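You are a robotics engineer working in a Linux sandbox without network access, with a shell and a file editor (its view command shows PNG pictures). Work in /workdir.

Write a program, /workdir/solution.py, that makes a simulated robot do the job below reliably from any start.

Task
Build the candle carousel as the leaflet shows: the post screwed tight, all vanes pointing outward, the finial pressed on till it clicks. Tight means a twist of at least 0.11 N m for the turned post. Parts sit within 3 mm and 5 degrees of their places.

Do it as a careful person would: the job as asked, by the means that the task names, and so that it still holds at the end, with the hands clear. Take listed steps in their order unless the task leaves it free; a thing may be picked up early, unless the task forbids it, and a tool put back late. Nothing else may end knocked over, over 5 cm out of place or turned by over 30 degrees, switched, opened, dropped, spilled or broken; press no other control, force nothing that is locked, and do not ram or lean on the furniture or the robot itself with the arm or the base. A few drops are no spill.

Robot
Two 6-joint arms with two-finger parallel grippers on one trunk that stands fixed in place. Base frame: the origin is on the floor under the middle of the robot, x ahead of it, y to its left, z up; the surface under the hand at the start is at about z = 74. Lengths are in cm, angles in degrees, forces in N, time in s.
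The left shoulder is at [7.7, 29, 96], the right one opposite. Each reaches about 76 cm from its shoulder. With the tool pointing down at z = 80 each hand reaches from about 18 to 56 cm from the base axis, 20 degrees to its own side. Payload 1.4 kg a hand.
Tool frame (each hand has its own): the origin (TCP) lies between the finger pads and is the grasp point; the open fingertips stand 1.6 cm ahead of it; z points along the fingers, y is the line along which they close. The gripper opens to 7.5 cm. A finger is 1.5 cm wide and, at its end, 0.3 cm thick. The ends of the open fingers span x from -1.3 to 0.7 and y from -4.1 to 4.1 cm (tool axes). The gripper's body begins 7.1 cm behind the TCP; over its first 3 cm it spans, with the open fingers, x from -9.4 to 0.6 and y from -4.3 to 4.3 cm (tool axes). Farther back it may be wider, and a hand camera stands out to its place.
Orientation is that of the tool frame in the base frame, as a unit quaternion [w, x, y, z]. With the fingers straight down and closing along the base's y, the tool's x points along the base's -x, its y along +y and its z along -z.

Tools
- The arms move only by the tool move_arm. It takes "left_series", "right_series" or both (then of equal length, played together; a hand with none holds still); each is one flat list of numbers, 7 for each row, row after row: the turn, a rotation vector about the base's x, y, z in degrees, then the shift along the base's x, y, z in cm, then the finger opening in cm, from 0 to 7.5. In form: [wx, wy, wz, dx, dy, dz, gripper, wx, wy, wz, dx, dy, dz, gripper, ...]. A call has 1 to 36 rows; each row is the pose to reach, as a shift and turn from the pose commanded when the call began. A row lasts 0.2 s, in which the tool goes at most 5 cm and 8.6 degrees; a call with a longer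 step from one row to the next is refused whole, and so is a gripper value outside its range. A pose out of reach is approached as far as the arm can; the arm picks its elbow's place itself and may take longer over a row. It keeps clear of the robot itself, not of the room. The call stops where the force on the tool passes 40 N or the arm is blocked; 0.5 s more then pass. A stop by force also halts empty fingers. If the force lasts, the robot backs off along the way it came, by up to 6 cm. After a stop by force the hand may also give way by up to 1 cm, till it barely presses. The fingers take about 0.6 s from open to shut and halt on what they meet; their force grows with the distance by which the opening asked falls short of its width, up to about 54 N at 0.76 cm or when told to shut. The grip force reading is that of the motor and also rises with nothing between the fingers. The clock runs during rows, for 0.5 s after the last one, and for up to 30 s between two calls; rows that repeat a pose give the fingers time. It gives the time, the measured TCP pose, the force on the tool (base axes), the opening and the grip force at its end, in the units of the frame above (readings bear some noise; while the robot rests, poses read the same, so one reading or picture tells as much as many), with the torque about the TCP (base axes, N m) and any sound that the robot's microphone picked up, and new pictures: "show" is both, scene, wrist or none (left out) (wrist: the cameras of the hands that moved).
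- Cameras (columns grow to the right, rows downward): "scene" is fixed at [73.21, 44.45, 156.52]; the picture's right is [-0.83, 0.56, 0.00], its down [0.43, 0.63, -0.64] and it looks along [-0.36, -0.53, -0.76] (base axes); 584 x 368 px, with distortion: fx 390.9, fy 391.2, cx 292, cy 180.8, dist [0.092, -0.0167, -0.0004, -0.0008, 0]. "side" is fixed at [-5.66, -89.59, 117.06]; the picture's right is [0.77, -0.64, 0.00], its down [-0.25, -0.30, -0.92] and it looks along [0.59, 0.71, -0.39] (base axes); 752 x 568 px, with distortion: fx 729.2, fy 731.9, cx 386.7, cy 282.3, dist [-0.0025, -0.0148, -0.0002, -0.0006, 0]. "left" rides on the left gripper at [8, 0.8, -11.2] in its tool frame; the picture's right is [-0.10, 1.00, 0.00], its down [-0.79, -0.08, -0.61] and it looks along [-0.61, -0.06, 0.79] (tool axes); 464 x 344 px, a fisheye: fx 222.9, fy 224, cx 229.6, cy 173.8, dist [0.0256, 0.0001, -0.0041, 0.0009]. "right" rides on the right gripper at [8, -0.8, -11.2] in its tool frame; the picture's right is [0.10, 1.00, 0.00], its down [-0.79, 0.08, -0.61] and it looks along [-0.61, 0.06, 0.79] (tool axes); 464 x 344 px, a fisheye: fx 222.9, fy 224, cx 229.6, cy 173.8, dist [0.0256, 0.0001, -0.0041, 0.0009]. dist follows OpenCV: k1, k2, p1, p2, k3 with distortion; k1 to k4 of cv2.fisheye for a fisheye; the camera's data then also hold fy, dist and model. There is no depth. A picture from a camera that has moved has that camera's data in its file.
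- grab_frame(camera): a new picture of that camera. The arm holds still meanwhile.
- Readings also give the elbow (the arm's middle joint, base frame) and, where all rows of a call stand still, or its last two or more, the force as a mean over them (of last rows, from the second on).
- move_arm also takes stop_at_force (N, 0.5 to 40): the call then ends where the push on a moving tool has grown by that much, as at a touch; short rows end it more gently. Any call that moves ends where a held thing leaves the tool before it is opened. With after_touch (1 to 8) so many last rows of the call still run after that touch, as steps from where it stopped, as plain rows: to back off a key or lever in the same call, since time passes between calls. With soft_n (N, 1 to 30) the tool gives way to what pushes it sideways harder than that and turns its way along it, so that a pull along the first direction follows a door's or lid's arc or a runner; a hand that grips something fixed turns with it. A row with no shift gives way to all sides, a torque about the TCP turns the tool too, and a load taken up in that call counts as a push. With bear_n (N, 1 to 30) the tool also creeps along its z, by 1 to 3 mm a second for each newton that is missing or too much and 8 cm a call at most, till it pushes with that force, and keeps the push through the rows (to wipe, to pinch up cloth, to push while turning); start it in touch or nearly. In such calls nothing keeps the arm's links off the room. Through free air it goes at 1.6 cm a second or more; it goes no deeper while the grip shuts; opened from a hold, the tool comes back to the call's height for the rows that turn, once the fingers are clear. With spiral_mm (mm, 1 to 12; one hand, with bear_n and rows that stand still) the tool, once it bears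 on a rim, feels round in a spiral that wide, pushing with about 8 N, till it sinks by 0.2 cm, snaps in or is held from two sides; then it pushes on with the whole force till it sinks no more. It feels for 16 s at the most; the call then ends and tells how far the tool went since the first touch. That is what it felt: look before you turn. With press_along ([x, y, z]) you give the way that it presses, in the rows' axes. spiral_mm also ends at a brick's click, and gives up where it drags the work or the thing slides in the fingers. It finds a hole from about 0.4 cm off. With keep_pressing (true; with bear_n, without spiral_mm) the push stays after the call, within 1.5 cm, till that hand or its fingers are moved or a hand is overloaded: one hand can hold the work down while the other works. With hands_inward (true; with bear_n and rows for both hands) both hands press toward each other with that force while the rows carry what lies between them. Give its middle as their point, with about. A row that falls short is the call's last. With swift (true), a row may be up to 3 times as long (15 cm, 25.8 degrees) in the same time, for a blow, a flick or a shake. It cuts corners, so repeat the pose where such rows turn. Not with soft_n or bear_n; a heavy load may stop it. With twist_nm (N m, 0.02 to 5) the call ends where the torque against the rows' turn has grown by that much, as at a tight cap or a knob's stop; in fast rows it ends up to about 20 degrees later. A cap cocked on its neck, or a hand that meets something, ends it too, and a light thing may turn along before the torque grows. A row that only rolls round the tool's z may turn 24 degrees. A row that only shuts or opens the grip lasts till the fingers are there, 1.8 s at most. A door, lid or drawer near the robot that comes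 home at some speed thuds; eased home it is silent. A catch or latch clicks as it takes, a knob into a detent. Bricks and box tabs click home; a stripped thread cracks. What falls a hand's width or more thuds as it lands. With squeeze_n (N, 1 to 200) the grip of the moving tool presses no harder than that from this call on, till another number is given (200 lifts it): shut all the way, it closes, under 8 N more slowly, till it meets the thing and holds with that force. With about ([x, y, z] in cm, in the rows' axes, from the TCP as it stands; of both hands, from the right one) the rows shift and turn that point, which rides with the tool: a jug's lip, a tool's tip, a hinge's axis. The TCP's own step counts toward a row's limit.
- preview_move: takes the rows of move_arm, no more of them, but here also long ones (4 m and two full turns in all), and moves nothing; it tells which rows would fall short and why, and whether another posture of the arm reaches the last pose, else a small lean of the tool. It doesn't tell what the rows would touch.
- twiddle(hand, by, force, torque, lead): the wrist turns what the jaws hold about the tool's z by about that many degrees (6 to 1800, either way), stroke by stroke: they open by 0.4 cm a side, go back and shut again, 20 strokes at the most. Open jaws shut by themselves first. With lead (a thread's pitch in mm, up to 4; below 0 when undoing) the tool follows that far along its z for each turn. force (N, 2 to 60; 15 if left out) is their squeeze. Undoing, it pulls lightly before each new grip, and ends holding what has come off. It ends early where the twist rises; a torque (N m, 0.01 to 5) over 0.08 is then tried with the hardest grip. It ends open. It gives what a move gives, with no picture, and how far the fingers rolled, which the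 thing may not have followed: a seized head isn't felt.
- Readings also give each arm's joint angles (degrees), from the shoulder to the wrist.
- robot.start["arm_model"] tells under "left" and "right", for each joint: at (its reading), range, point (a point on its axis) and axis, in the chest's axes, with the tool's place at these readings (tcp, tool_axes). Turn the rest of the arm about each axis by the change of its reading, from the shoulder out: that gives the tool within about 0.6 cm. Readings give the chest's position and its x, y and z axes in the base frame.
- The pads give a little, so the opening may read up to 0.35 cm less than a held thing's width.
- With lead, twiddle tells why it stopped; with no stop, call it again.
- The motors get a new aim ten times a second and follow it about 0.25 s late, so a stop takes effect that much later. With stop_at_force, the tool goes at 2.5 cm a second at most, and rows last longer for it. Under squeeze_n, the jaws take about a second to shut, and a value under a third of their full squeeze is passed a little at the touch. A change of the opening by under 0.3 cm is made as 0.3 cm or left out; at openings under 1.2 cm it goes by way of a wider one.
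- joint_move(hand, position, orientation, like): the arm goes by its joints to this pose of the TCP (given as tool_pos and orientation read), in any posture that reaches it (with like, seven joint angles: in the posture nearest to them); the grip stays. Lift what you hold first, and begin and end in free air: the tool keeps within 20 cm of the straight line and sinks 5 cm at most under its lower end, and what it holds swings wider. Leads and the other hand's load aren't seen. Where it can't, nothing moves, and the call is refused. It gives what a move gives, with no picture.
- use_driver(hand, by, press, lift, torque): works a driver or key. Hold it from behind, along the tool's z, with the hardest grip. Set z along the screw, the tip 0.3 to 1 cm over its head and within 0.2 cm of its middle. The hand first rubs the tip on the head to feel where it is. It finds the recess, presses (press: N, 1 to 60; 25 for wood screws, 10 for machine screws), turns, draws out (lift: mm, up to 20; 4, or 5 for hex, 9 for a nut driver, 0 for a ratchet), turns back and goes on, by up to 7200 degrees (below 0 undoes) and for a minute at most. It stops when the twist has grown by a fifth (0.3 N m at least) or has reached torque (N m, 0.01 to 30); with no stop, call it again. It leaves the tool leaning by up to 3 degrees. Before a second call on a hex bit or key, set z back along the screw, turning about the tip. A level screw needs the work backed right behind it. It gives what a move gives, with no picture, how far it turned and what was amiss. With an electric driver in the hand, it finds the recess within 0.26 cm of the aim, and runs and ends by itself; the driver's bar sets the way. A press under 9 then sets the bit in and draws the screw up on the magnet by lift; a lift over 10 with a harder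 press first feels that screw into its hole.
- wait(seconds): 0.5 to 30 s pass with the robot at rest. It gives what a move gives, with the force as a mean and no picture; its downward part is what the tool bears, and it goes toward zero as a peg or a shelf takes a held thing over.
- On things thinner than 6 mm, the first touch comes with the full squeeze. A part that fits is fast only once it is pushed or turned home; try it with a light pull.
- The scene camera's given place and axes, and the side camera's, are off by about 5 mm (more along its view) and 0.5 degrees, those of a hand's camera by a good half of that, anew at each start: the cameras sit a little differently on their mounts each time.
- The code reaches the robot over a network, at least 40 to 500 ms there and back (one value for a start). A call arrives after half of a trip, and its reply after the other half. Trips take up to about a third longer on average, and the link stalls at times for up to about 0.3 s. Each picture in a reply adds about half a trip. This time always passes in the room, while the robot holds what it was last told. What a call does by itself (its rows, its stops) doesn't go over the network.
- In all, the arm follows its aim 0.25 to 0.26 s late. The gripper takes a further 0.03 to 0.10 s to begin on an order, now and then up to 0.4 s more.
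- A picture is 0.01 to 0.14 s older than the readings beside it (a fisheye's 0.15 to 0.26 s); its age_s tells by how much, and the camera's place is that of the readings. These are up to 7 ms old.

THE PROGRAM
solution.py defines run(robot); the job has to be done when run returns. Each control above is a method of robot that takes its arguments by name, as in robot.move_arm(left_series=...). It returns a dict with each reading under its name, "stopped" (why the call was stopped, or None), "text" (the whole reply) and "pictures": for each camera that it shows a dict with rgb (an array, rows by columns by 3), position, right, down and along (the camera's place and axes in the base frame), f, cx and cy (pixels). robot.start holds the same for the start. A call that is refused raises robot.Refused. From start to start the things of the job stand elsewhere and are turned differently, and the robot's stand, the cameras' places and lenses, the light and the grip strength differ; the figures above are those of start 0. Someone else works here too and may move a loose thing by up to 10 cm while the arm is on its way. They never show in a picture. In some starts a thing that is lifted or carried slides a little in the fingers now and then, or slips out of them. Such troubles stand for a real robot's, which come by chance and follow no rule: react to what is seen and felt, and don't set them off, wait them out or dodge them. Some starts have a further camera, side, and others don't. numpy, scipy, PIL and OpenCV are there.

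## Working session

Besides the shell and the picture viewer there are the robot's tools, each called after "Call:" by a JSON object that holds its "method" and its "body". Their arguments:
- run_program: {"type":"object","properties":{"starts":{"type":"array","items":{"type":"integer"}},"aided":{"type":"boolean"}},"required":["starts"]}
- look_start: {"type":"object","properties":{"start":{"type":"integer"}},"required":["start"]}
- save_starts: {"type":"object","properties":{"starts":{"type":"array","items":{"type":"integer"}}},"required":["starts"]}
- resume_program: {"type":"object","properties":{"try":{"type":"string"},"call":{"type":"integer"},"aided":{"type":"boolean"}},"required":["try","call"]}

Start 0 reads:
time: 0.0
left_tool_pos: [31.27, 12.58, 95.81]
left_orientation: [0.007, 0.003, 1.0, 0.002]
left_ft_force: [-0.5, -0.2, -0.1]
left_moment: [0.02, 0.0, -0.04]
left_finger_gap: 7.5
left_grasp_force: 0.1
left_joint angles: [30.7, 15.3, 0.0, 92.0, 72.1, 90.6, 30.4]
left_elbow: [13.7, 25.39, 121.5]
right_tool_pos: [33.14, -21.65, 95.78]
right_orientation: [0.004, -0.003, 1.0, 0.003]
right_ft_force: [-0.3, -0.6, -1.5]
right_moment: [0.01, -0.04, 0.01]
right_finger_gap: 7.5
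right_grasp_force: 0.1
right_joint angles: [14.8, 11.6, 0.0, 96.8, 71.2, 89.8, 14.4]
right_elbow: [13.07, -28.09, 121.92]
chest position: [-0.03, 0.01, 96.01]
chest axes: [[1.0, -0.0004, 0.0], [0.0004, 1.0, 0.0], [0.0, 0.0, 1.0]]
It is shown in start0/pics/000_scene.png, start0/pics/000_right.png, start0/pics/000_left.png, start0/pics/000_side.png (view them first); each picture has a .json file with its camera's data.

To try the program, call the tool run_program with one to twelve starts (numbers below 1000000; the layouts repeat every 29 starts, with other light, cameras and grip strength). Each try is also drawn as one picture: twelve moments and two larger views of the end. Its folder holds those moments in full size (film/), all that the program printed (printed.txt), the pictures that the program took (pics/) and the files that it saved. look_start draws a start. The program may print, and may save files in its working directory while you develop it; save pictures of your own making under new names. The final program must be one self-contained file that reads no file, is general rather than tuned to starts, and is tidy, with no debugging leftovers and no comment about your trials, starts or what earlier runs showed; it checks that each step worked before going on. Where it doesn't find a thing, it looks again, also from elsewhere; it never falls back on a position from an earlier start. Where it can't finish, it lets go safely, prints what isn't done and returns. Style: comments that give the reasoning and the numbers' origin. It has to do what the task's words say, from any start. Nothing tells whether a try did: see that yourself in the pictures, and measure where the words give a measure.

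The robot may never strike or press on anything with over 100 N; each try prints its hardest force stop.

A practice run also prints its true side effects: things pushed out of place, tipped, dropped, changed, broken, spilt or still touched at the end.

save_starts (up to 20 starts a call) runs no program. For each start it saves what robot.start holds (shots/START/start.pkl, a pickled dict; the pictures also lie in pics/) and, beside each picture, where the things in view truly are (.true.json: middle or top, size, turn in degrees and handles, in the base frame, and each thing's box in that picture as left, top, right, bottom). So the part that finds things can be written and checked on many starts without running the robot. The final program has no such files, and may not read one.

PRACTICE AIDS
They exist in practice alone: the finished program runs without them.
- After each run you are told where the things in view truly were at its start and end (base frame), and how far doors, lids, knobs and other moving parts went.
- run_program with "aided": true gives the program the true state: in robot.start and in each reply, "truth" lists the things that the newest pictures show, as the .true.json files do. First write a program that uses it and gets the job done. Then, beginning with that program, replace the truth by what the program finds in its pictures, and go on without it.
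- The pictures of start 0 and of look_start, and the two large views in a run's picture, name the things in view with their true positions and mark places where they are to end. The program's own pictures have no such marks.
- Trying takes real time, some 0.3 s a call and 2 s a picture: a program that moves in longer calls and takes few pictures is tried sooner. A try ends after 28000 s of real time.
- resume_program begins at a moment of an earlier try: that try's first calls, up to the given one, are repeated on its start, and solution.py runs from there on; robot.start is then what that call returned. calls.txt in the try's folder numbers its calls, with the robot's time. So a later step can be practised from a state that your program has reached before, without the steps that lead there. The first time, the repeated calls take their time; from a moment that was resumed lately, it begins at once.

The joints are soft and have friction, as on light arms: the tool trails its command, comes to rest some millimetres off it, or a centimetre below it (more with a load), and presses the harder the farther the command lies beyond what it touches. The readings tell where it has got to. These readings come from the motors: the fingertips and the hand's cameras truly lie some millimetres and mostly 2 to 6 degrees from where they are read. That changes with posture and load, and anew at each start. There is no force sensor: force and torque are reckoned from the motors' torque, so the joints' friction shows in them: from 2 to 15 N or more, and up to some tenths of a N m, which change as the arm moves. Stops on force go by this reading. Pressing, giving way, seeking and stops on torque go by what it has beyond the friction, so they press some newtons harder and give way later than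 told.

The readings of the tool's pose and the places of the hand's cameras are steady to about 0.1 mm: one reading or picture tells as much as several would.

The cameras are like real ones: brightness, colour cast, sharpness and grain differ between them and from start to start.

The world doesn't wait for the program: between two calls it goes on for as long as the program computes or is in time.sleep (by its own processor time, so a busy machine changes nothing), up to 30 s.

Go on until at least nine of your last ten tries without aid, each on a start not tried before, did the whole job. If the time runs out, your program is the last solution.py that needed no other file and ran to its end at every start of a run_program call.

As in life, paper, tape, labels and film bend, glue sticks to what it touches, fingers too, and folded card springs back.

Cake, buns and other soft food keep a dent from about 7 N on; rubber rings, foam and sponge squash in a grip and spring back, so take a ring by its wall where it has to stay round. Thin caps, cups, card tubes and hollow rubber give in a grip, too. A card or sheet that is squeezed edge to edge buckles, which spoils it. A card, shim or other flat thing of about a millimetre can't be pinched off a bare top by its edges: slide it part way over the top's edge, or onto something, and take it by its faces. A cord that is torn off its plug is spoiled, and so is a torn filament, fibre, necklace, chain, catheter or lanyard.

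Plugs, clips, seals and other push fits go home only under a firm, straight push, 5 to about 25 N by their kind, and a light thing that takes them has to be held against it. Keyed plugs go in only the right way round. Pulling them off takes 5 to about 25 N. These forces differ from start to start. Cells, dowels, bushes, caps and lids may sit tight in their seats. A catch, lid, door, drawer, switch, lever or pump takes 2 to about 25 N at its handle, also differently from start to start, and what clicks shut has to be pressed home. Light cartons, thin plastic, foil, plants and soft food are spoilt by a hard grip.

```bash
cd /workdir; ls -laR . | head -60; cat start0/pics/*.json; nproc; free -g; python3 -c "import sys,numpy,scipy,cv2,PIL;print(sys.version,numpy.__version__,scipy.__version__,cv2.__version__,PIL.__version__)"; pip list 2>/dev/null
```

```text
.:
total 16
drwxr-xr-x  4 agent agent 4096 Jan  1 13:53 .
drwxr-xr-x 22 root  root  4096 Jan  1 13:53 ..
drwxr-xr-x  2 agent agent 4096 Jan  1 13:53 pics
drwxr-xr-x  3 agent agent 4096 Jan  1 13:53 start0

./pics:
total 8
drwxr-xr-x 2 agent agent 4096 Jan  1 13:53 .
drwxr-xr-x 4 agent agent 4096 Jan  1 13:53 ..

./start0:
total 12
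drwxr-xr-x 3 agent agent 4096 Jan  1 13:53 .
drwxr-xr-x 4 agent agent 4096 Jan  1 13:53 ..
drwxr-xr-x 2 agent agent 4096 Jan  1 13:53 pics

./start0/pics:
total 1320
drwxr-xr-x 2 agent agent   4096 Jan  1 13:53 .
drwxr-xr-x 3 agent agent   4096 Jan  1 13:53 ..
-rw-r--r-- 1 agent agent    272 Jan  1  1970 000_left.json
-rw-r--r-- 1 agent agent 213017 Jan  1  1970 000_left.png
-rw-r--r-- 1 agent agent    271 Jan  1  1970 000_right.json
-rw-r--r-- 1 agent agent 227675 Jan  1  1970 000_right.png
-rw-r--r-- 1 agent agent    275 Jan  1  1970 000_scene.json
-rw-r--r-- 1 agent agent 356015 Jan  1  1970 000_scene.png
-rw-r--r-- 1 agent agent    276 Jan  1  1970 000_side.json
-rw-r--r-- 1 agent agent 521845 Jan  1  1970 000_side.png
{"position": [23.08, 13.38, 106.87], "right": [0.1034, 0.9947, 0.0065], "down": [0.7772, -0.085, 0.6235], "along": [0.6207, -0.0594, -0.7819], "f": 222.9, "cx": 229.6, "cy": 173.8, "fy": 224.0, "dist": [0.0256, 0.0001, -0.0041, 0.0009], "model": "fisheye", "age_s": 0.236}{"position": [25.1, -22.53, 106.84], "right": [-0.1033, 0.9946, 0.006], "down": [0.7819, 0.0775, 0.6185], "along": [0.6148, 0.0685, -0.7857], "f": 222.9, "cx": 229.6, "cy": 173.8, "fy": 224.0, "dist": [0.0256, 0.0001, -0.0041, 0.0009], "model": "fisheye", "age_s": 0.215}{"position": [73.21, 44.45, 156.52], "right": [-0.8289, 0.5594, 0.0], "down": [0.4277, 0.6337, -0.6446], "along": [-0.3606, -0.5343, -0.7645], "f": 390.9, "cx": 292.0, "cy": 180.8, "fy": 391.2, "dist": [0.092, -0.0167, -0.0004, -0.0008, 0], "model": "radial", "age_s": 0.116}{"position": [-5.66, -89.59, 117.06], "right": [0.7696, -0.6385, 0.0], "down": [-0.2463, -0.2968, -0.9226], "along": [0.5891, 0.71, -0.3857], "f": 729.2, "cx": 386.7, "cy": 282.3, "fy": 731.9, "dist": [-0.0025, -0.0148, -0.0002, -0.0006, 0], "model":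 "radial", "age_s": 0.089}2
               total        used        free      shared  buff/cache   available
Mem:               3           0           3           0           0           3
Swap:              0           0           0
3.13.15 (main, Aug  5 2026, 12:25:43) [GCC 15.3.0] 2.3.5 1.16.1 4.12.0 12.3.0
```

View /workdir/start0/pics/000_scene.png

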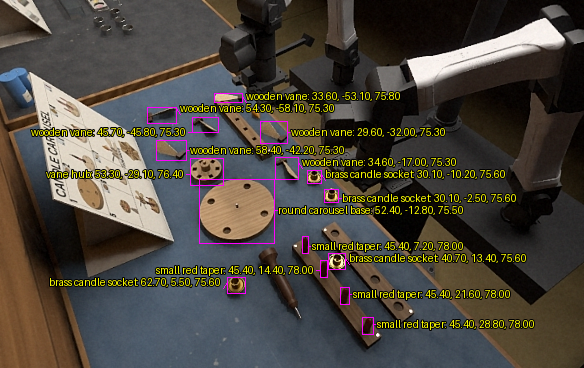

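View /workdir/start0/pics/000_right.png

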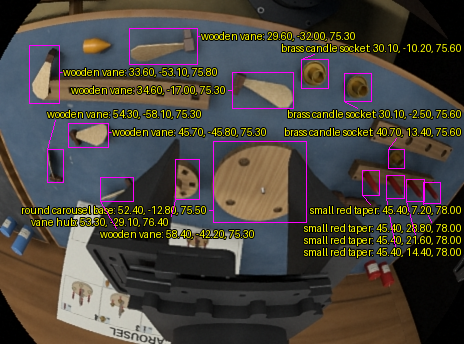

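View /workdir/start0/pics/000_left.png

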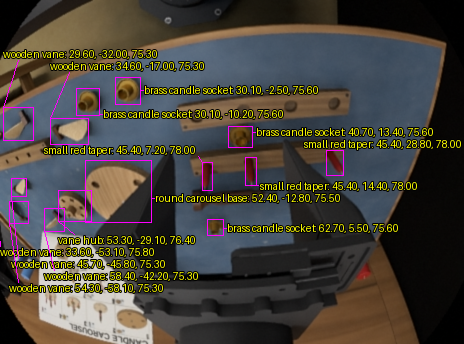

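View /workdir/start0/pics/000_side.png

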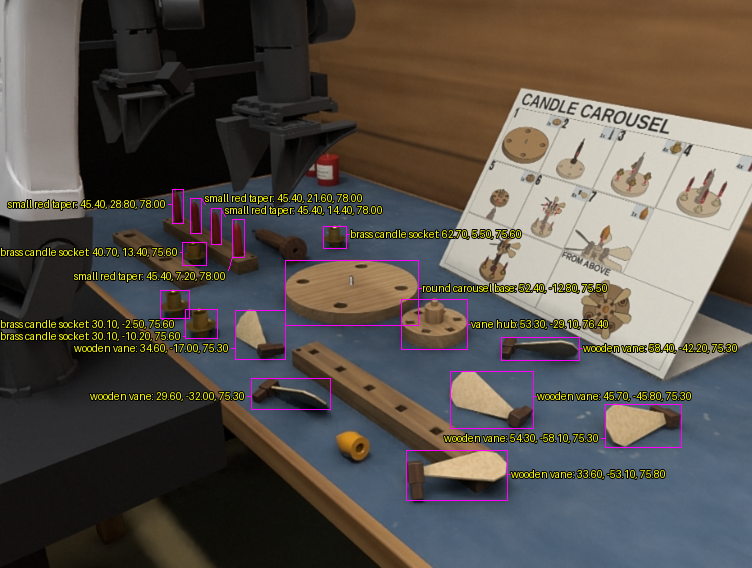

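Call:
{"method": "save_starts", "body": {"starts": [0,1,2,3,4,5,6,7,8,9,10,11,12,13,14,15,16,17,18,19]}}

```text
shots/0: start.pkl, pics/000_scene.true.json, pics/000_right.true.json, pics/000_left.true.json, pics/000_side.true.json
shots/1: start.pkl, pics/000_scene.true.json, pics/000_right.true.json, pics/000_left.true.json, pics/000_side.true.json
shots/2: start.pkl, pics/000_scene.true.json, pics/000_right.true.json, pics/000_left.true.json, pics/000_side.true.json
shots/3: start.pkl, pics/000_scene.true.json, pics/000_right.true.json, pics/000_left.true.json, pics/000_side.true.json
shots/4: start.pkl, pics/000_scene.true.json, pics/000_right.true.json, pics/000_left.true.json, pics/000_side.true.json
shots/5: start.pkl, pics/000_scene.true.json, pics/000_right.true.json, pics/000_left.true.json, pics/000_side.true.json
shots/6: start.pkl, pics/000_scene.true.json, pics/000_right.true.json, pics/000_left.true.json, pics/000_side.true.json
shots/7: start.pkl, pics/000_scene.true.json, pics/000_right.true.json, pics/000_left.true.json, pics/000_side.true.json
shots/8: start.pkl, pics/000_scene.true.json, pics/000_right.true.json, pics/000_left.true.json, pics/000_side.true.json
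shots/9: start.pkl, pics/000_scene.true.json, pics/000_right.true.json, pics/000_left.true.json, pics/000_side.true.json
shots/10: start.pkl, pics/000_scene.true.json, pics/000_right.true.json, pics/000_left.true.json, pics/000_side.true.json
shots/11: start.pkl, pics/000_scene.true.json, pics/000_right.true.json, pics/000_left.true.json, pics/000_side.true.json
shots/12: start.pkl, pics/000_scene.true.json, pics/000_right.true.json, pics/000_left.true.json, pics/000_side.true.json
shots/13: start.pkl, pics/000_scene.true.json, pics/000_right.true.json, pics/000_left.true.json, pics/000_side.true.json
shots/14: start.pkl, pics/000_scene.true.json, pics/000_right.true.json, pics/000_left.true.json, pics/000_side.true.json
shots/15: start.pkl, pics/000_scene.true.json, pics/000_right.true.json, pics/000_left.true.json, pics/000_side.true.json
shots/16: start.pkl, pics/000_scene.true.json, pics/000_right.true.json, pics/000_left.true.json, pics/000_side.true.json
shots/17: start.pkl, pics/000_scene.true.json, pics/000_right.true.json, pics/000_left.true.json, pics/000_side.true.json
shots/18: start.pkl, pics/000_scene.true.json, pics/000_right.true.json, pics/000_left.true.json, pics/000_side.true.json
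shots/19: start.pkl, pics/000_scene.true.json, pics/000_right.true.json, pics/000_left.true.json, pics/000_side.true.json
```

```bash
cd /workdir; ls -R shots/0; cat shots/0/pics/000_scene.true.json; echo; cat shots/0/pics/000_side.true.json; echo; python3 -c "
import pickle
d=pickle.load(open('shots/0/start.pkl','rb'))
for k,v in d.items():
    if k=='pictures':
        for c,p in v.items(): print(c,{a:(b if a!='rgb' else b.shape) for a,b in p.items()})
    else: print(k,':',v)
"
```

```text
shots/0:
pics
start.pkl

shots/0/pics:
000_left.json
000_left.png
000_left.true.json
000_right.json
000_right.png
000_right.true.json
000_scene.json
000_scene.png
000_scene.true.json
000_side.json
000_side.png
000_side.true.json
{"time_s": 0.0, "things": [{"name": "round carousel base", "centre": [52.4, -12.8, 75.5], "size": [19.1, 19.1, 3.1], "yaw": -4.0, "tilt": 0, "foot_top_z": [74.0, 77.1], "box": [199, 179, 274, 243]}, {"name": "brass candle socket", "centre": [62.7, 5.5, 75.6], "size": [3.8, 3.8, 3.3], "yaw": 167.0, "tilt": 0, "foot_top_z": [74.0, 77.3], "box": [227, 277, 245, 293]}, {"name": "small red taper", "centre": [45.4, 28.8, 78.0], "size": [1.4, 1.4, 6.8], "yaw": -90.0, "tilt": 0, "foot_top_z": [74.6, 81.4], "box": [362, 317, 373, 334]}, {"name": "brass candle socket", "centre": [30.1, -2.5, 75.6], "size": [3.8, 3.8, 3.3], "yaw": 57.0, "tilt": 0, "foot_top_z": [74.0, 77.3], "box": [324, 189, 338, 202]}, {"name": "small red taper", "centre": [45.4, 21.6, 78.0], "size": [1.4, 1.4, 6.8], "yaw": -90.0, "tilt": 0, "foot_top_z": [74.6, 81.4], "box": [340, 287, 349, 304]}, {"name": "brass candle socket", "centre": [40.7, 13.4, 75.6], "size": [3.8, 3.8, 3.3], "yaw": -101.0, "tilt": 0, "foot_top_z": [74.0, 77.3], "box": [328, 253, 345, 269]}, {"name": "small red taper", "centre":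 [45.4, 14.4, 78.0], "size": [1.4, 1.4, 6.8], "yaw": -90.0, "tilt": 0, "foot_top_z": [74.6, 81.4], "box": [320, 260, 327, 277]}, {"name": "brass candle socket", "centre": [30.1, -10.2, 75.6], "size": [3.8, 3.8, 3.3], "yaw": 79.0, "tilt": 0, "foot_top_z": [74.0, 77.3], "box": [307, 170, 321, 183]}, {"name": "small red taper", "centre": [45.4, 7.2, 78.0], "size": [1.4, 1.4, 6.8], "yaw": -90.0, "tilt": 0, "foot_top_z": [74.6, 81.4], "box": [302, 236, 308, 253]}, {"name": "vane hub", "centre": [53.3, -29.1, 76.4], "size": [8.5, 8.5, 4.8], "yaw": -92.0, "tilt": 0, "foot_top_z": [74.0, 78.8], "box": [190, 158, 223, 185]}, {"name": "wooden vane", "centre": [34.6, -17.0, 75.3], "size": [9.0, 3.7, 3.4], "yaw": 81.0, "tilt": 82, "foot_top_z": [72.6, 77.9], "box": [275, 157, 298, 179]}, {"name": "wooden vane", "centre": [33.6, -53.1, 75.8], "size": [9.0, 3.7, 3.4], "yaw": -33.0, "tilt": 29, "foot_top_z": [73.3, 78.3], "box": [214, 93, 242, 102]}, {"name": "wooden vane", "centre": [45.7, -45.8, 75.3], "size": [9.0, 3.7, 3.4], "yaw": 100.0, "tilt": 82, "foot_top_z": [72.6, 77.9], "box": [192, 117, 218, 132]}, {"name": "wooden vane", "centre": [29.6, -32.0, 75.3], "size": [9.0, 3.7, 3.4], "yaw": -76.0, "tilt": 82, "foot_top_z": [72.6, 77.9], "box": [260, 121, 287, 143]}, {"name": "wooden vane", "centre": [58.4, -42.2, 75.3], "size": [9.0, 3.7, 3.4], "yaw": -62.0, "tilt": 82, "foot_top_z": [72.6, 77.9], "box": [156, 140, 186, 160]}, {"name": "wooden vane", "centre": [54.3, -58.1, 75.3], "size": [9.0, 3.7, 3.4], "yaw": 164.0, "tilt": 82, "foot_top_z": [72.6, 77.9], "box": [147, 107, 176, 123]}]}
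{"time_s": 0.0, "things": [{"name": "round carousel base", "centre": [52.4, -12.8, 75.5], "size": [19.1, 19.1, 3.1], "yaw": -4.0, "tilt": 0, "foot_top_z": [74.0, 77.1], "box": [285, 260, 418, 325]}, {"name": "brass candle socket", "centre": [62.7, 5.5, 75.6], "size": [3.8, 3.8, 3.3], "yaw": 167.0, "tilt": 0, "foot_top_z": [74.0, 77.3], "box": [323, 226, 346, 248]}, {"name": "small red taper", "centre": [45.4, 28.8, 78.0], "size": [1.4, 1.4, 6.8], "yaw": -90.0, "tilt": 0, "foot_top_z": [74.6, 81.4], "box": [172, 189, 183, 223]}, {"name": "brass candle socket", "centre": [30.1, -2.5, 75.6], "size": [3.8, 3.8, 3.3], "yaw": 57.0, "tilt": 0, "foot_top_z": [74.0, 77.3], "box": [160, 290, 189, 318]}, {"name": "small red taper", "centre": [45.4, 21.6, 78.0], "size": [1.4, 1.4, 6.8], "yaw": -90.0, "tilt": 0, "foot_top_z": [74.6, 81.4], "box": [190, 198, 201, 233]}, {"name": "brass candle socket", "centre": [40.7, 13.4, 75.6], "size": [3.8, 3.8, 3.3], "yaw": -101.0, "tilt": 0, "foot_top_z": [74.0, 77.3], "box": [182, 242, 206, 265]}, {"name": "small red taper", "centre": [45.4, 14.4, 78.0], "size": [1.4, 1.4, 6.8], "yaw": -90.0, "tilt": 0, "foot_top_z": [74.6, 81.4], "box": [211, 208, 221, 244]}, {"name": "brass candle socket", "centre": [30.1, -10.2, 75.6], "size": [3.8, 3.8, 3.3], "yaw": 79.0, "tilt": 0, "foot_top_z": [74.0, 77.3], "box": [185, 309, 217, 338]}, {"name": "small red taper", "centre": [45.4, 7.2, 78.0], "size": [1.4, 1.4, 6.8], "yaw": -90.0, "tilt": 0, "foot_top_z": [74.6, 81.4], "box": [232, 219, 244, 257]}, {"name": "vane hub", "centre": [53.3, -29.1, 76.4], "size": [8.5, 8.5, 4.8], "yaw": -92.0, "tilt": 0, "foot_top_z": [74.0, 78.8], "box": [401, 299, 467, 349]}, {"name": "wooden vane", "centre": [34.6, -17.0, 75.3], "size": [9.0, 3.7, 3.4], "yaw": 81.0, "tilt":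 82, "foot_top_z": [72.6, 77.9], "box": [235, 310, 285, 359]}, {"name": "wooden vane", "centre": [33.6, -53.1, 75.8], "size": [9.0, 3.7, 3.4], "yaw": -33.0, "tilt": 29, "foot_top_z": [73.3, 78.3], "box": [406, 450, 507, 500]}, {"name": "wooden vane", "centre": [45.7, -45.8, 75.3], "size": [9.0, 3.7, 3.4], "yaw": 100.0, "tilt": 82, "foot_top_z": [72.6, 77.9], "box": [450, 371, 533, 428]}, {"name": "wooden vane", "centre": [29.6, -32.0, 75.3], "size": [9.0, 3.7, 3.4], "yaw": -76.0, "tilt": 82, "foot_top_z": [72.6, 77.9], "box": [251, 378, 330, 409]}, {"name": "wooden vane", "centre": [58.4, -42.2, 75.3], "size": [9.0, 3.7, 3.4], "yaw": -62.0, "tilt": 82, "foot_top_z": [72.6, 77.9], "box": [501, 337, 579, 360]}, {"name": "wooden vane", "centre": [54.3, -58.1, 75.3], "size": [9.0, 3.7, 3.4], "yaw": 164.0, "tilt": 82, "foot_top_z": [72.6, 77.9], "box": [605, 404, 681, 447]}]}
stopped : None
text : time: 0.0
left_tool_pos: [31.27, 12.58, 95.81]
left_orientation: [0.007, 0.003, 1.0, 0.002]
left_ft_force: [-0.5, -0.2, -0.1]
left_moment: [0.02, 0.0, -0.04]
left_finger_gap: 7.5
left_grasp_force: 0.1
left_joint angles: [30.7, 15.3, 0.0, 92.0, 72.1, 90.6, 30.4]
left_elbow: [13.7, 25.39, 121.5]
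right_tool_pos: [33.14, -21.65, 95.78]
right_orientation: [0.004, -0.003, 1.0, 0.003]
right_ft_force: [-0.3, -0.6, -1.5]
right_moment: [0.01, -0.04, 0.01]
right_finger_gap: 7.5
right_grasp_force: 0.1
right_joint angles: [14.8, 11.6, 0.0, 96.8, 71.2, 89.8, 14.4]
right_elbow: [13.07, -28.09, 121.92]
chest position: [-0.03, 0.01, 96.01]
chest axes: [[1.0, -0.0004, 0.0], [0.0004, 1.0, 0.0], [0.0, 0.0, 1.0]]
time : 0.0
left_tool_pos : [31.27, 12.58, 95.81]
left_orientation : [0.007, 0.003, 1.0, 0.002]
left_ft_force : [-0.5, -0.2, -0.1]
left_moment : [0.02, 0.0, -0.04]
left_finger_gap : 7.5
left_grasp_force : 0.1
left_joint angles : [30.7, 15.3, 0.0, 92.0, 72.1, 90.6, 30.4]
left_elbow : [13.7, 25.39, 121.5]
right_tool_pos : [33.14, -21.65, 95.78]
right_orientation : [0.004, -0.003, 1.0, 0.003]
right_ft_force : [-0.3, -0.6, -1.5]
right_moment : [0.01, -0.04, 0.01]
right_finger_gap : 7.5
right_grasp_force : 0.1
right_joint angles : [14.8, 11.6, 0.0, 96.8, 71.2, 89.8, 14.4]
right_elbow : [13.07, -28.09, 121.92]
chest position : [-0.03, 0.01, 96.01]
chest axes : [[1.0, -0.0004, 0.0], [0.0004, 1.0, 0.0], [0.0, 0.0, 1.0]]
scene {'position': array([ 73.21,  44.45, 156.52]), 'right': array([-0.8289,  0.5594,  0.    ]), 'down': array([ 0.4277,  0.6337, -0.6446]), 'along': array([-0.3606, -0.5343, -0.7645]), 'f': 390.9, 'cx': 292.0, 'cy': 180.8, 'fy': 391.2, 'dist': array([ 0.092 , -0.0167, -0.0004, -0.0008,  0.    ]), 'model': 'radial', 'age_s': 0.116, 'rgb': (368, 584, 3)}
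right {'position': array([ 25.1 , -22.53, 106.84]), 'right': array([-0.1033,  0.9946,  0.006 ]), 'down': array([0.7819, 0.0775, 0.6185]), 'along': array([ 0.6148,  0.0685, -0.7857]), 'f': 222.9, 'cx': 229.6, 'cy': 173.8, 'fy': 224.0, 'dist': array([ 0.0256,  0.0001, -0.0041,  0.0009]), 'model': 'fisheye', 'age_s': 0.215, 'rgb': (344, 464, 3)}
left {'position': array([ 23.08,  13.38, 106.87]), 'right': array([0.1034, 0.9947, 0.0065]), 'down': array([ 0.7772, -0.085 ,  0.6235]), 'along': array([ 0.6207, -0.0594, -0.7819]), 'f': 222.9, 'cx': 229.6, 'cy': 173.8, 'fy': 224.0, 'dist': array([ 0.0256,  0.0001, -0.0041,  0.0009]), 'model': 'fisheye', 'age_s': 0.236, 'rgb': (344, 464, 3)}
side {'position': array([ -5.66, -89.59, 117.06]), 'right': array([ 0.7696, -0.6385,  0.    ]), 'down': array([-0.2463, -0.2968, -0.9226]), 'along': array([ 0.5891,  0.71  , -0.3857]), 'f': 729.2, 'cx': 386.7, 'cy': 282.3, 'fy': 731.9, 'dist': array([-0.0025, -0.0148, -0.0002, -0.0006,  0.    ]), 'model': 'radial', 'age_s': 0.089, 'rgb': (568, 752, 3)}
arm_model : {'left': {'at': [30.74, 15.33, 0.0, 91.95, 72.11, 90.6, 30.44], 'range': [[-148.0, 173.0], [-88.0, 118.0], [0.0, 0.0], [2.0, 175.0], [-88.0, 88.0], [2.0, 178.0], [-118.0, 118.0]], 'point': [[6.0, 30.0, -4.09], [7.72, 28.98, 0.0], [7.72, 28.98, 0.0], [13.72, 25.41, 25.46], [35.36, 12.54, 23.91], [38.82, 10.48, 16.55], [35.48, 12.51, 12.98]], 'axis': [[0.0, 0.0, -1.0], [0.5111, 0.8595, 0.0], [0.0, 0.0, 0.0], [0.5111, 0.8595, 0.0], [0.5111, 0.8595, 0.0], [0.8595, -0.5111, 0.0106], [-0.0145, -0.0036, 0.9999]], 'slides': [False, False, False, False, False, False, False], 'tcp': [31.27, 12.59, -0.18], 'tool_axes': [[-0.9999, 0.0052, -0.0145], [0.0052, 1.0, 0.0037], [0.0145, 0.0036, -0.9999]]}, 'right': {'at': [14.82, 11.62, 0.0, 96.75, 71.17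, 89.81, 14.45], 'range': [[-148.0, 173.0], [-88.0, 118.0], [0.0, 0.0], [2.0, 175.0], [-88.0, 88.0], [2.0, 178.0], [-118.0, 118.0]], 'point': [[6.0, -30.0, -4.09], [7.93, -29.49, 0.0], [7.93, -29.49, 0.0], [13.07, -28.13, 25.86], [37.38, -21.7, 23.83], [41.26, -20.67, 16.46], [37.46, -21.66, 12.9]], 'axis': [[0.0, 0.0, 1.0], [-0.2557, 0.9667, 0.0], [0.0, 0.0, 0.0], [-0.2557, 0.9667, 0.0], [-0.2557, 0.9667, 0.0], [-0.9667, -0.2557, -0.008], [0.0069, 0.0052, -1.0]], 'slides': [False, False, False, False, False, False, False], 'tcp': [33.15, -21.63, -0.23], 'tool_axes': [[-1.0, -0.0065, -0.0069], [-0.0065, 1.0, 0.0052], [0.0069, 0.0052, -1.0]]}}
```

```bash
cd /workdir; mkdir -p v; python3 -c "
import cv2,numpy as np
im=cv2.imread('shots/0/pics/000_side.png')
cv2.imwrite('v/a.png',cv2.resize(im[70:370,430:752],None,fx=4,fy=4,interpolation=cv2.INTER_CUBIC))
cv2.imwrite('v/b.png',cv2.resize(im[180:520,100:700],None,fx=2.5,fy=2.5,interpolation=cv2.INTER_CUBIC))
ims=[cv2.imread(f'shots/{i}/pics/000_scene.png') for i in range(20)]
print([i.shape for i in ims])
for k in range(0,20,9):
    g=ims[k:k+9]
    g=[cv2.resize(i,(584,368)) for i in g]
    while len(g)<9: g.append(np.zeros_like(g[0]))
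    cv2.imwrite(f'v/scene{k}.png',np.vstack([np.hstack(g[j:j+3]) for j in (0,3,6)]))
"
```

```text
[(368, 584, 3), (368, 584, 3), (368, 584, 3), (368, 584, 3), (368, 584, 3), (368, 584, 3), (368, 584, 3), (368, 584, 3), (368, 584, 3), (368, 584, 3), (368, 584, 3), (368, 584, 3), (368, 584, 3), (368, 584, 3), (368, 584, 3), (368, 584, 3), (368, 584, 3), (368, 584, 3), (368, 584, 3), (368, 584, 3)]
```

View /workdir/v/a.png

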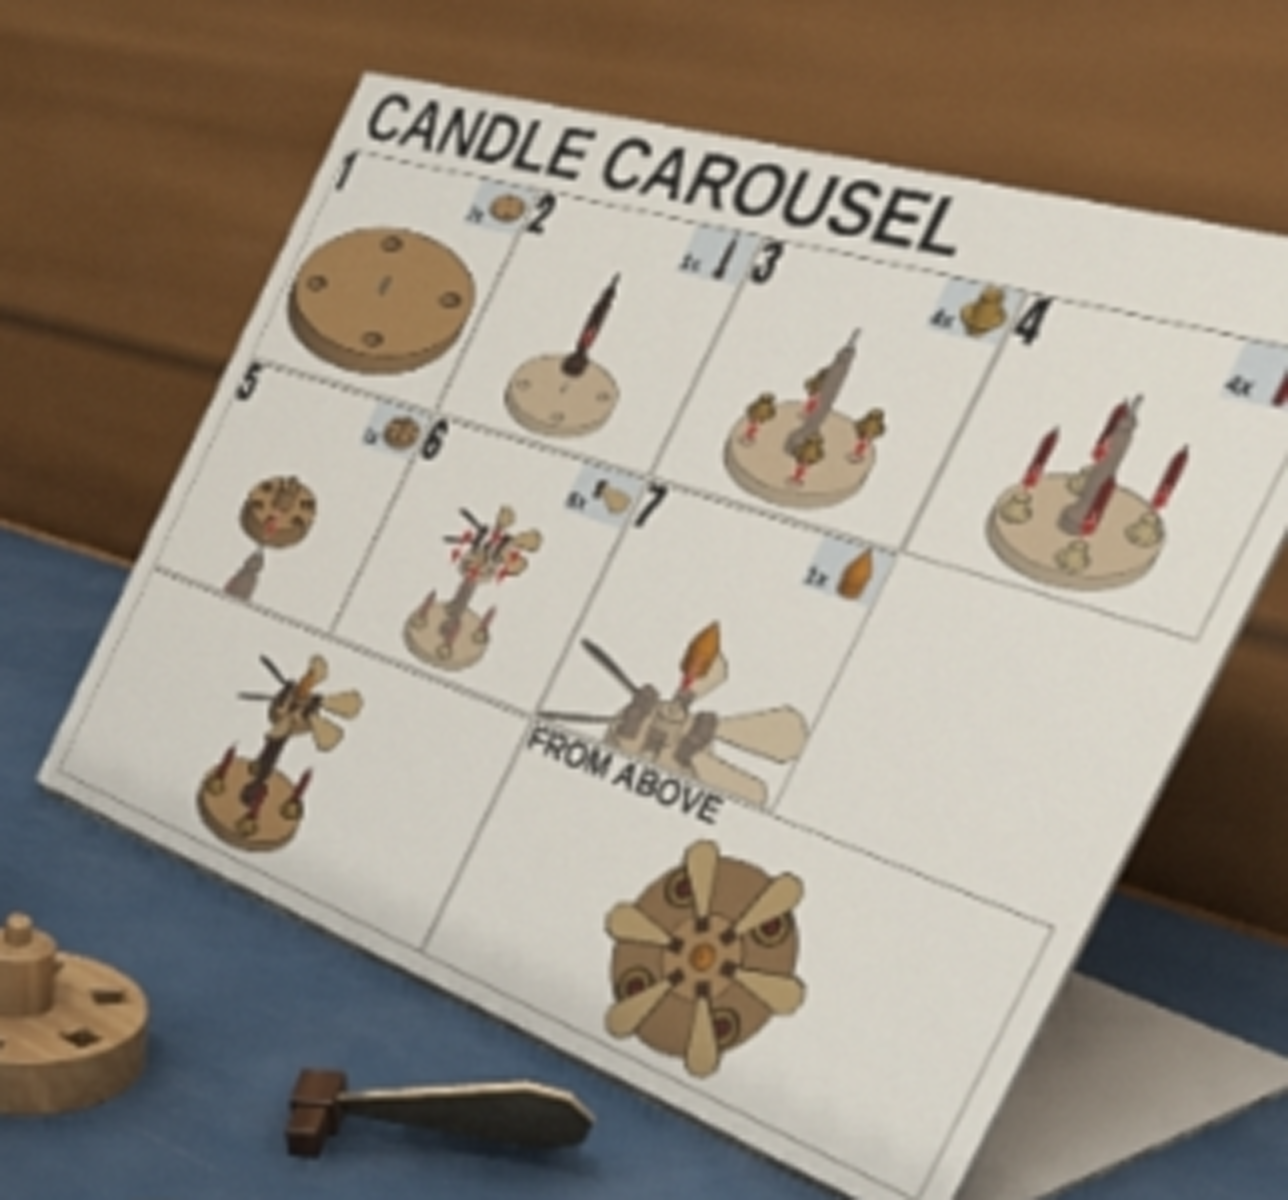

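View /workdir/v/b.png

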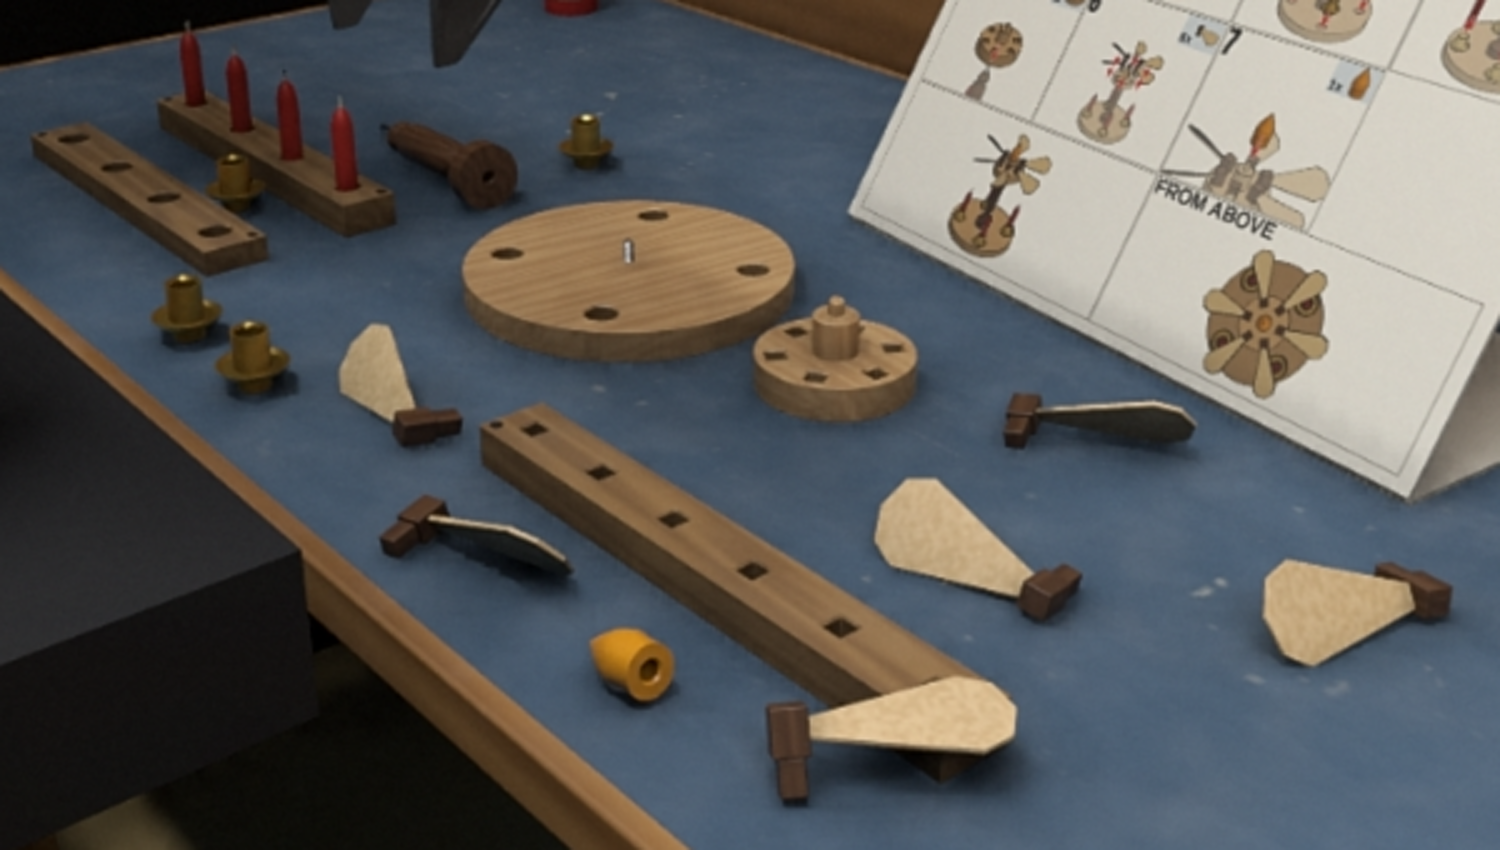

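View /workdir/v/scene0.png

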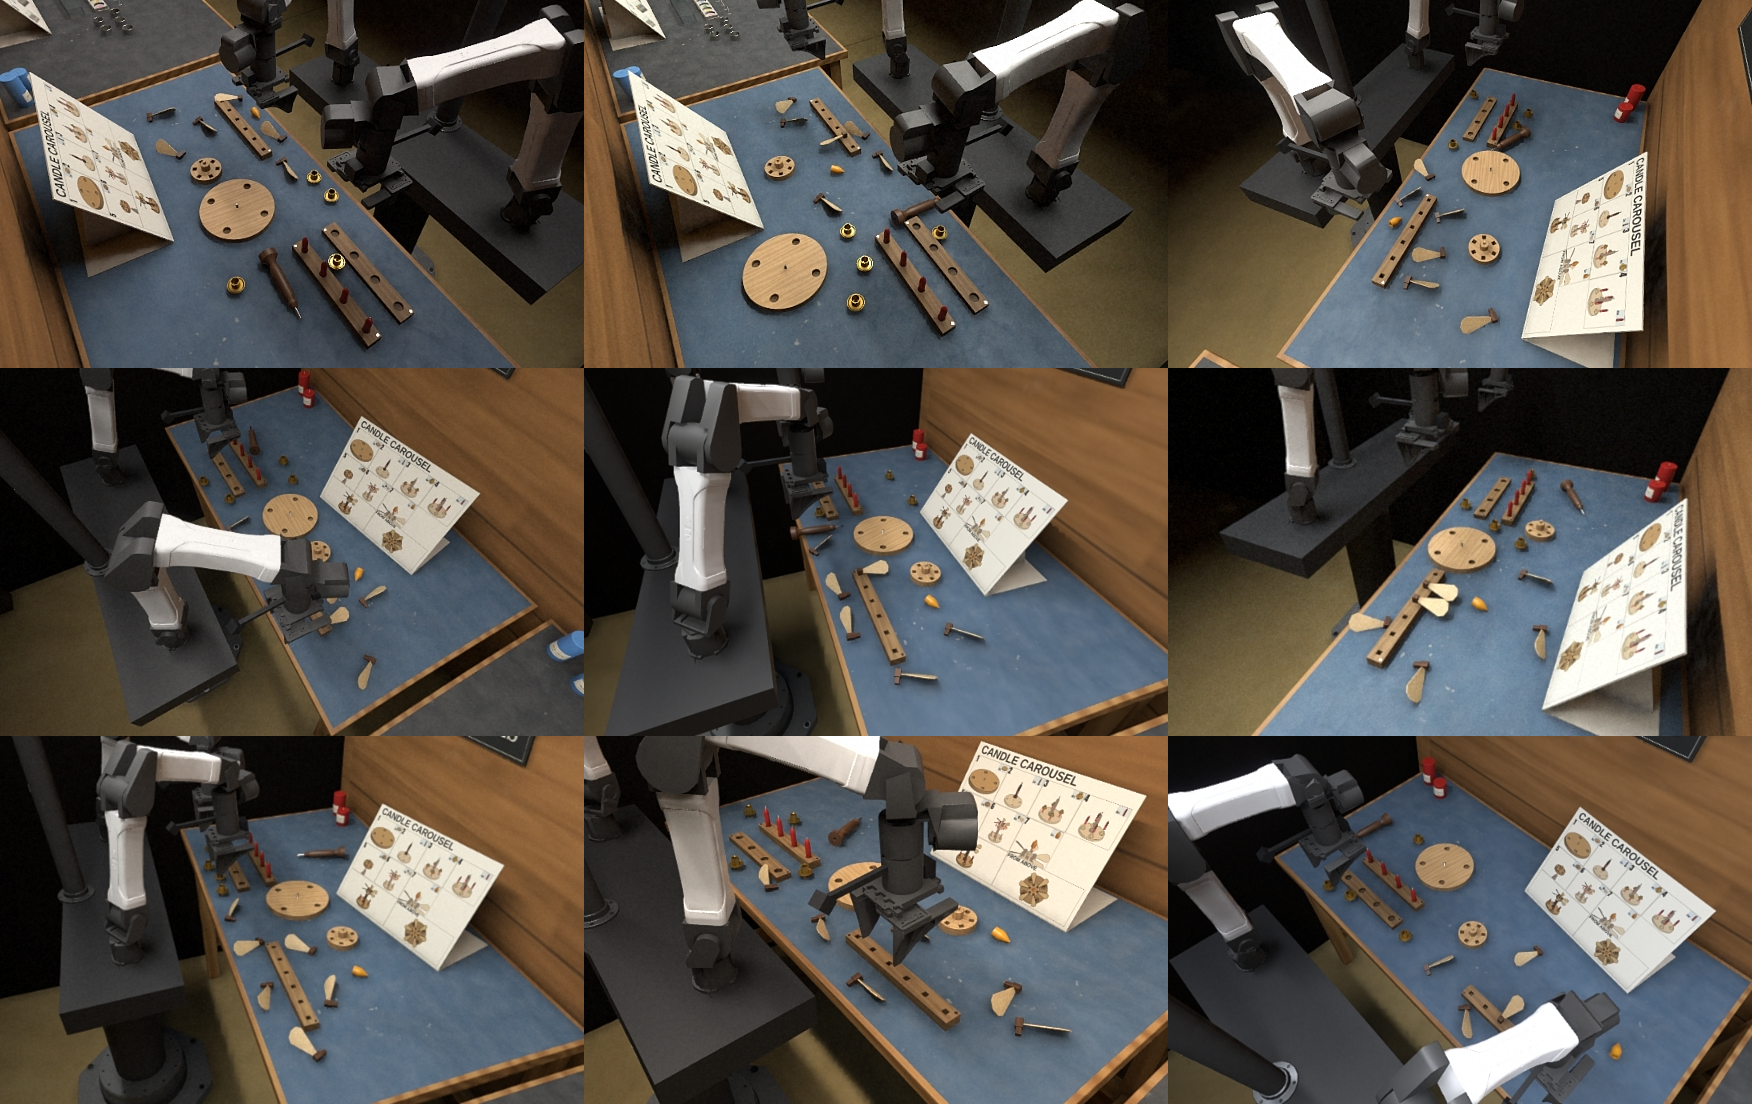

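Call:
{"method": "save_starts", "body": {"starts": [20,21,22,23,24,25,26,27,28,29,30,31,32,33,34,35,36,37,38,39]}}

```text
shots/20: start.pkl, pics/000_scene.true.json, pics/000_right.true.json, pics/000_left.true.json, pics/000_side.true.json
shots/21: start.pkl, pics/000_scene.true.json, pics/000_right.true.json, pics/000_left.true.json, pics/000_side.true.json
shots/22: start.pkl, pics/000_scene.true.json, pics/000_right.true.json, pics/000_left.true.json, pics/000_side.true.json
shots/23: start.pkl, pics/000_scene.true.json, pics/000_right.true.json, pics/000_left.true.json, pics/000_side.true.json
shots/24: start.pkl, pics/000_scene.true.json, pics/000_right.true.json, pics/000_left.true.json, pics/000_side.true.json
shots/25: start.pkl, pics/000_scene.true.json, pics/000_right.true.json, pics/000_left.true.json, pics/000_side.true.json
shots/26: start.pkl, pics/000_scene.true.json, pics/000_right.true.json, pics/000_left.true.json, pics/000_side.true.json
shots/27: start.pkl, pics/000_scene.true.json, pics/000_right.true.json, pics/000_left.true.json, pics/000_side.true.json
shots/28: start.pkl, pics/000_scene.true.json, pics/000_right.true.json, pics/000_left.true.json, pics/000_side.true.json
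shots/29: start.pkl, pics/000_scene.true.json, pics/000_right.true.json, pics/000_left.true.json, pics/000_side.true.json
shots/30: start.pkl, pics/000_scene.true.json, pics/000_right.true.json, pics/000_left.true.json, pics/000_side.true.json
shots/31: start.pkl, pics/000_scene.true.json, pics/000_right.true.json, pics/000_left.true.json, pics/000_side.true.json
shots/32: start.pkl, pics/000_scene.true.json, pics/000_right.true.json, pics/000_left.true.json, pics/000_side.true.json
shots/33: start.pkl, pics/000_scene.true.json, pics/000_right.true.json, pics/000_left.true.json, pics/000_side.true.json
shots/34: start.pkl, pics/000_scene.true.json, pics/000_right.true.json, pics/000_left.true.json, pics/000_side.true.json
shots/35: start.pkl, pics/000_scene.true.json, pics/000_right.true.json, pics/000_left.true.json, pics/000_side.true.json
shots/36: start.pkl, pics/000_scene.true.json, pics/000_right.true.json, pics/000_left.true.json, pics/000_side.true.json
shots/37: start.pkl, pics/000_scene.true.json, pics/000_right.true.json, pics/000_left.true.json, pics/000_side.true.json
shots/38: start.pkl, pics/000_scene.true.json, pics/000_right.true.json, pics/000_left.true.json, pics/000_side.true.json
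shots/39: start.pkl, pics/000_scene.true.json, pics/000_right.true.json, pics/000_left.true.json, pics/000_side.true.json
```

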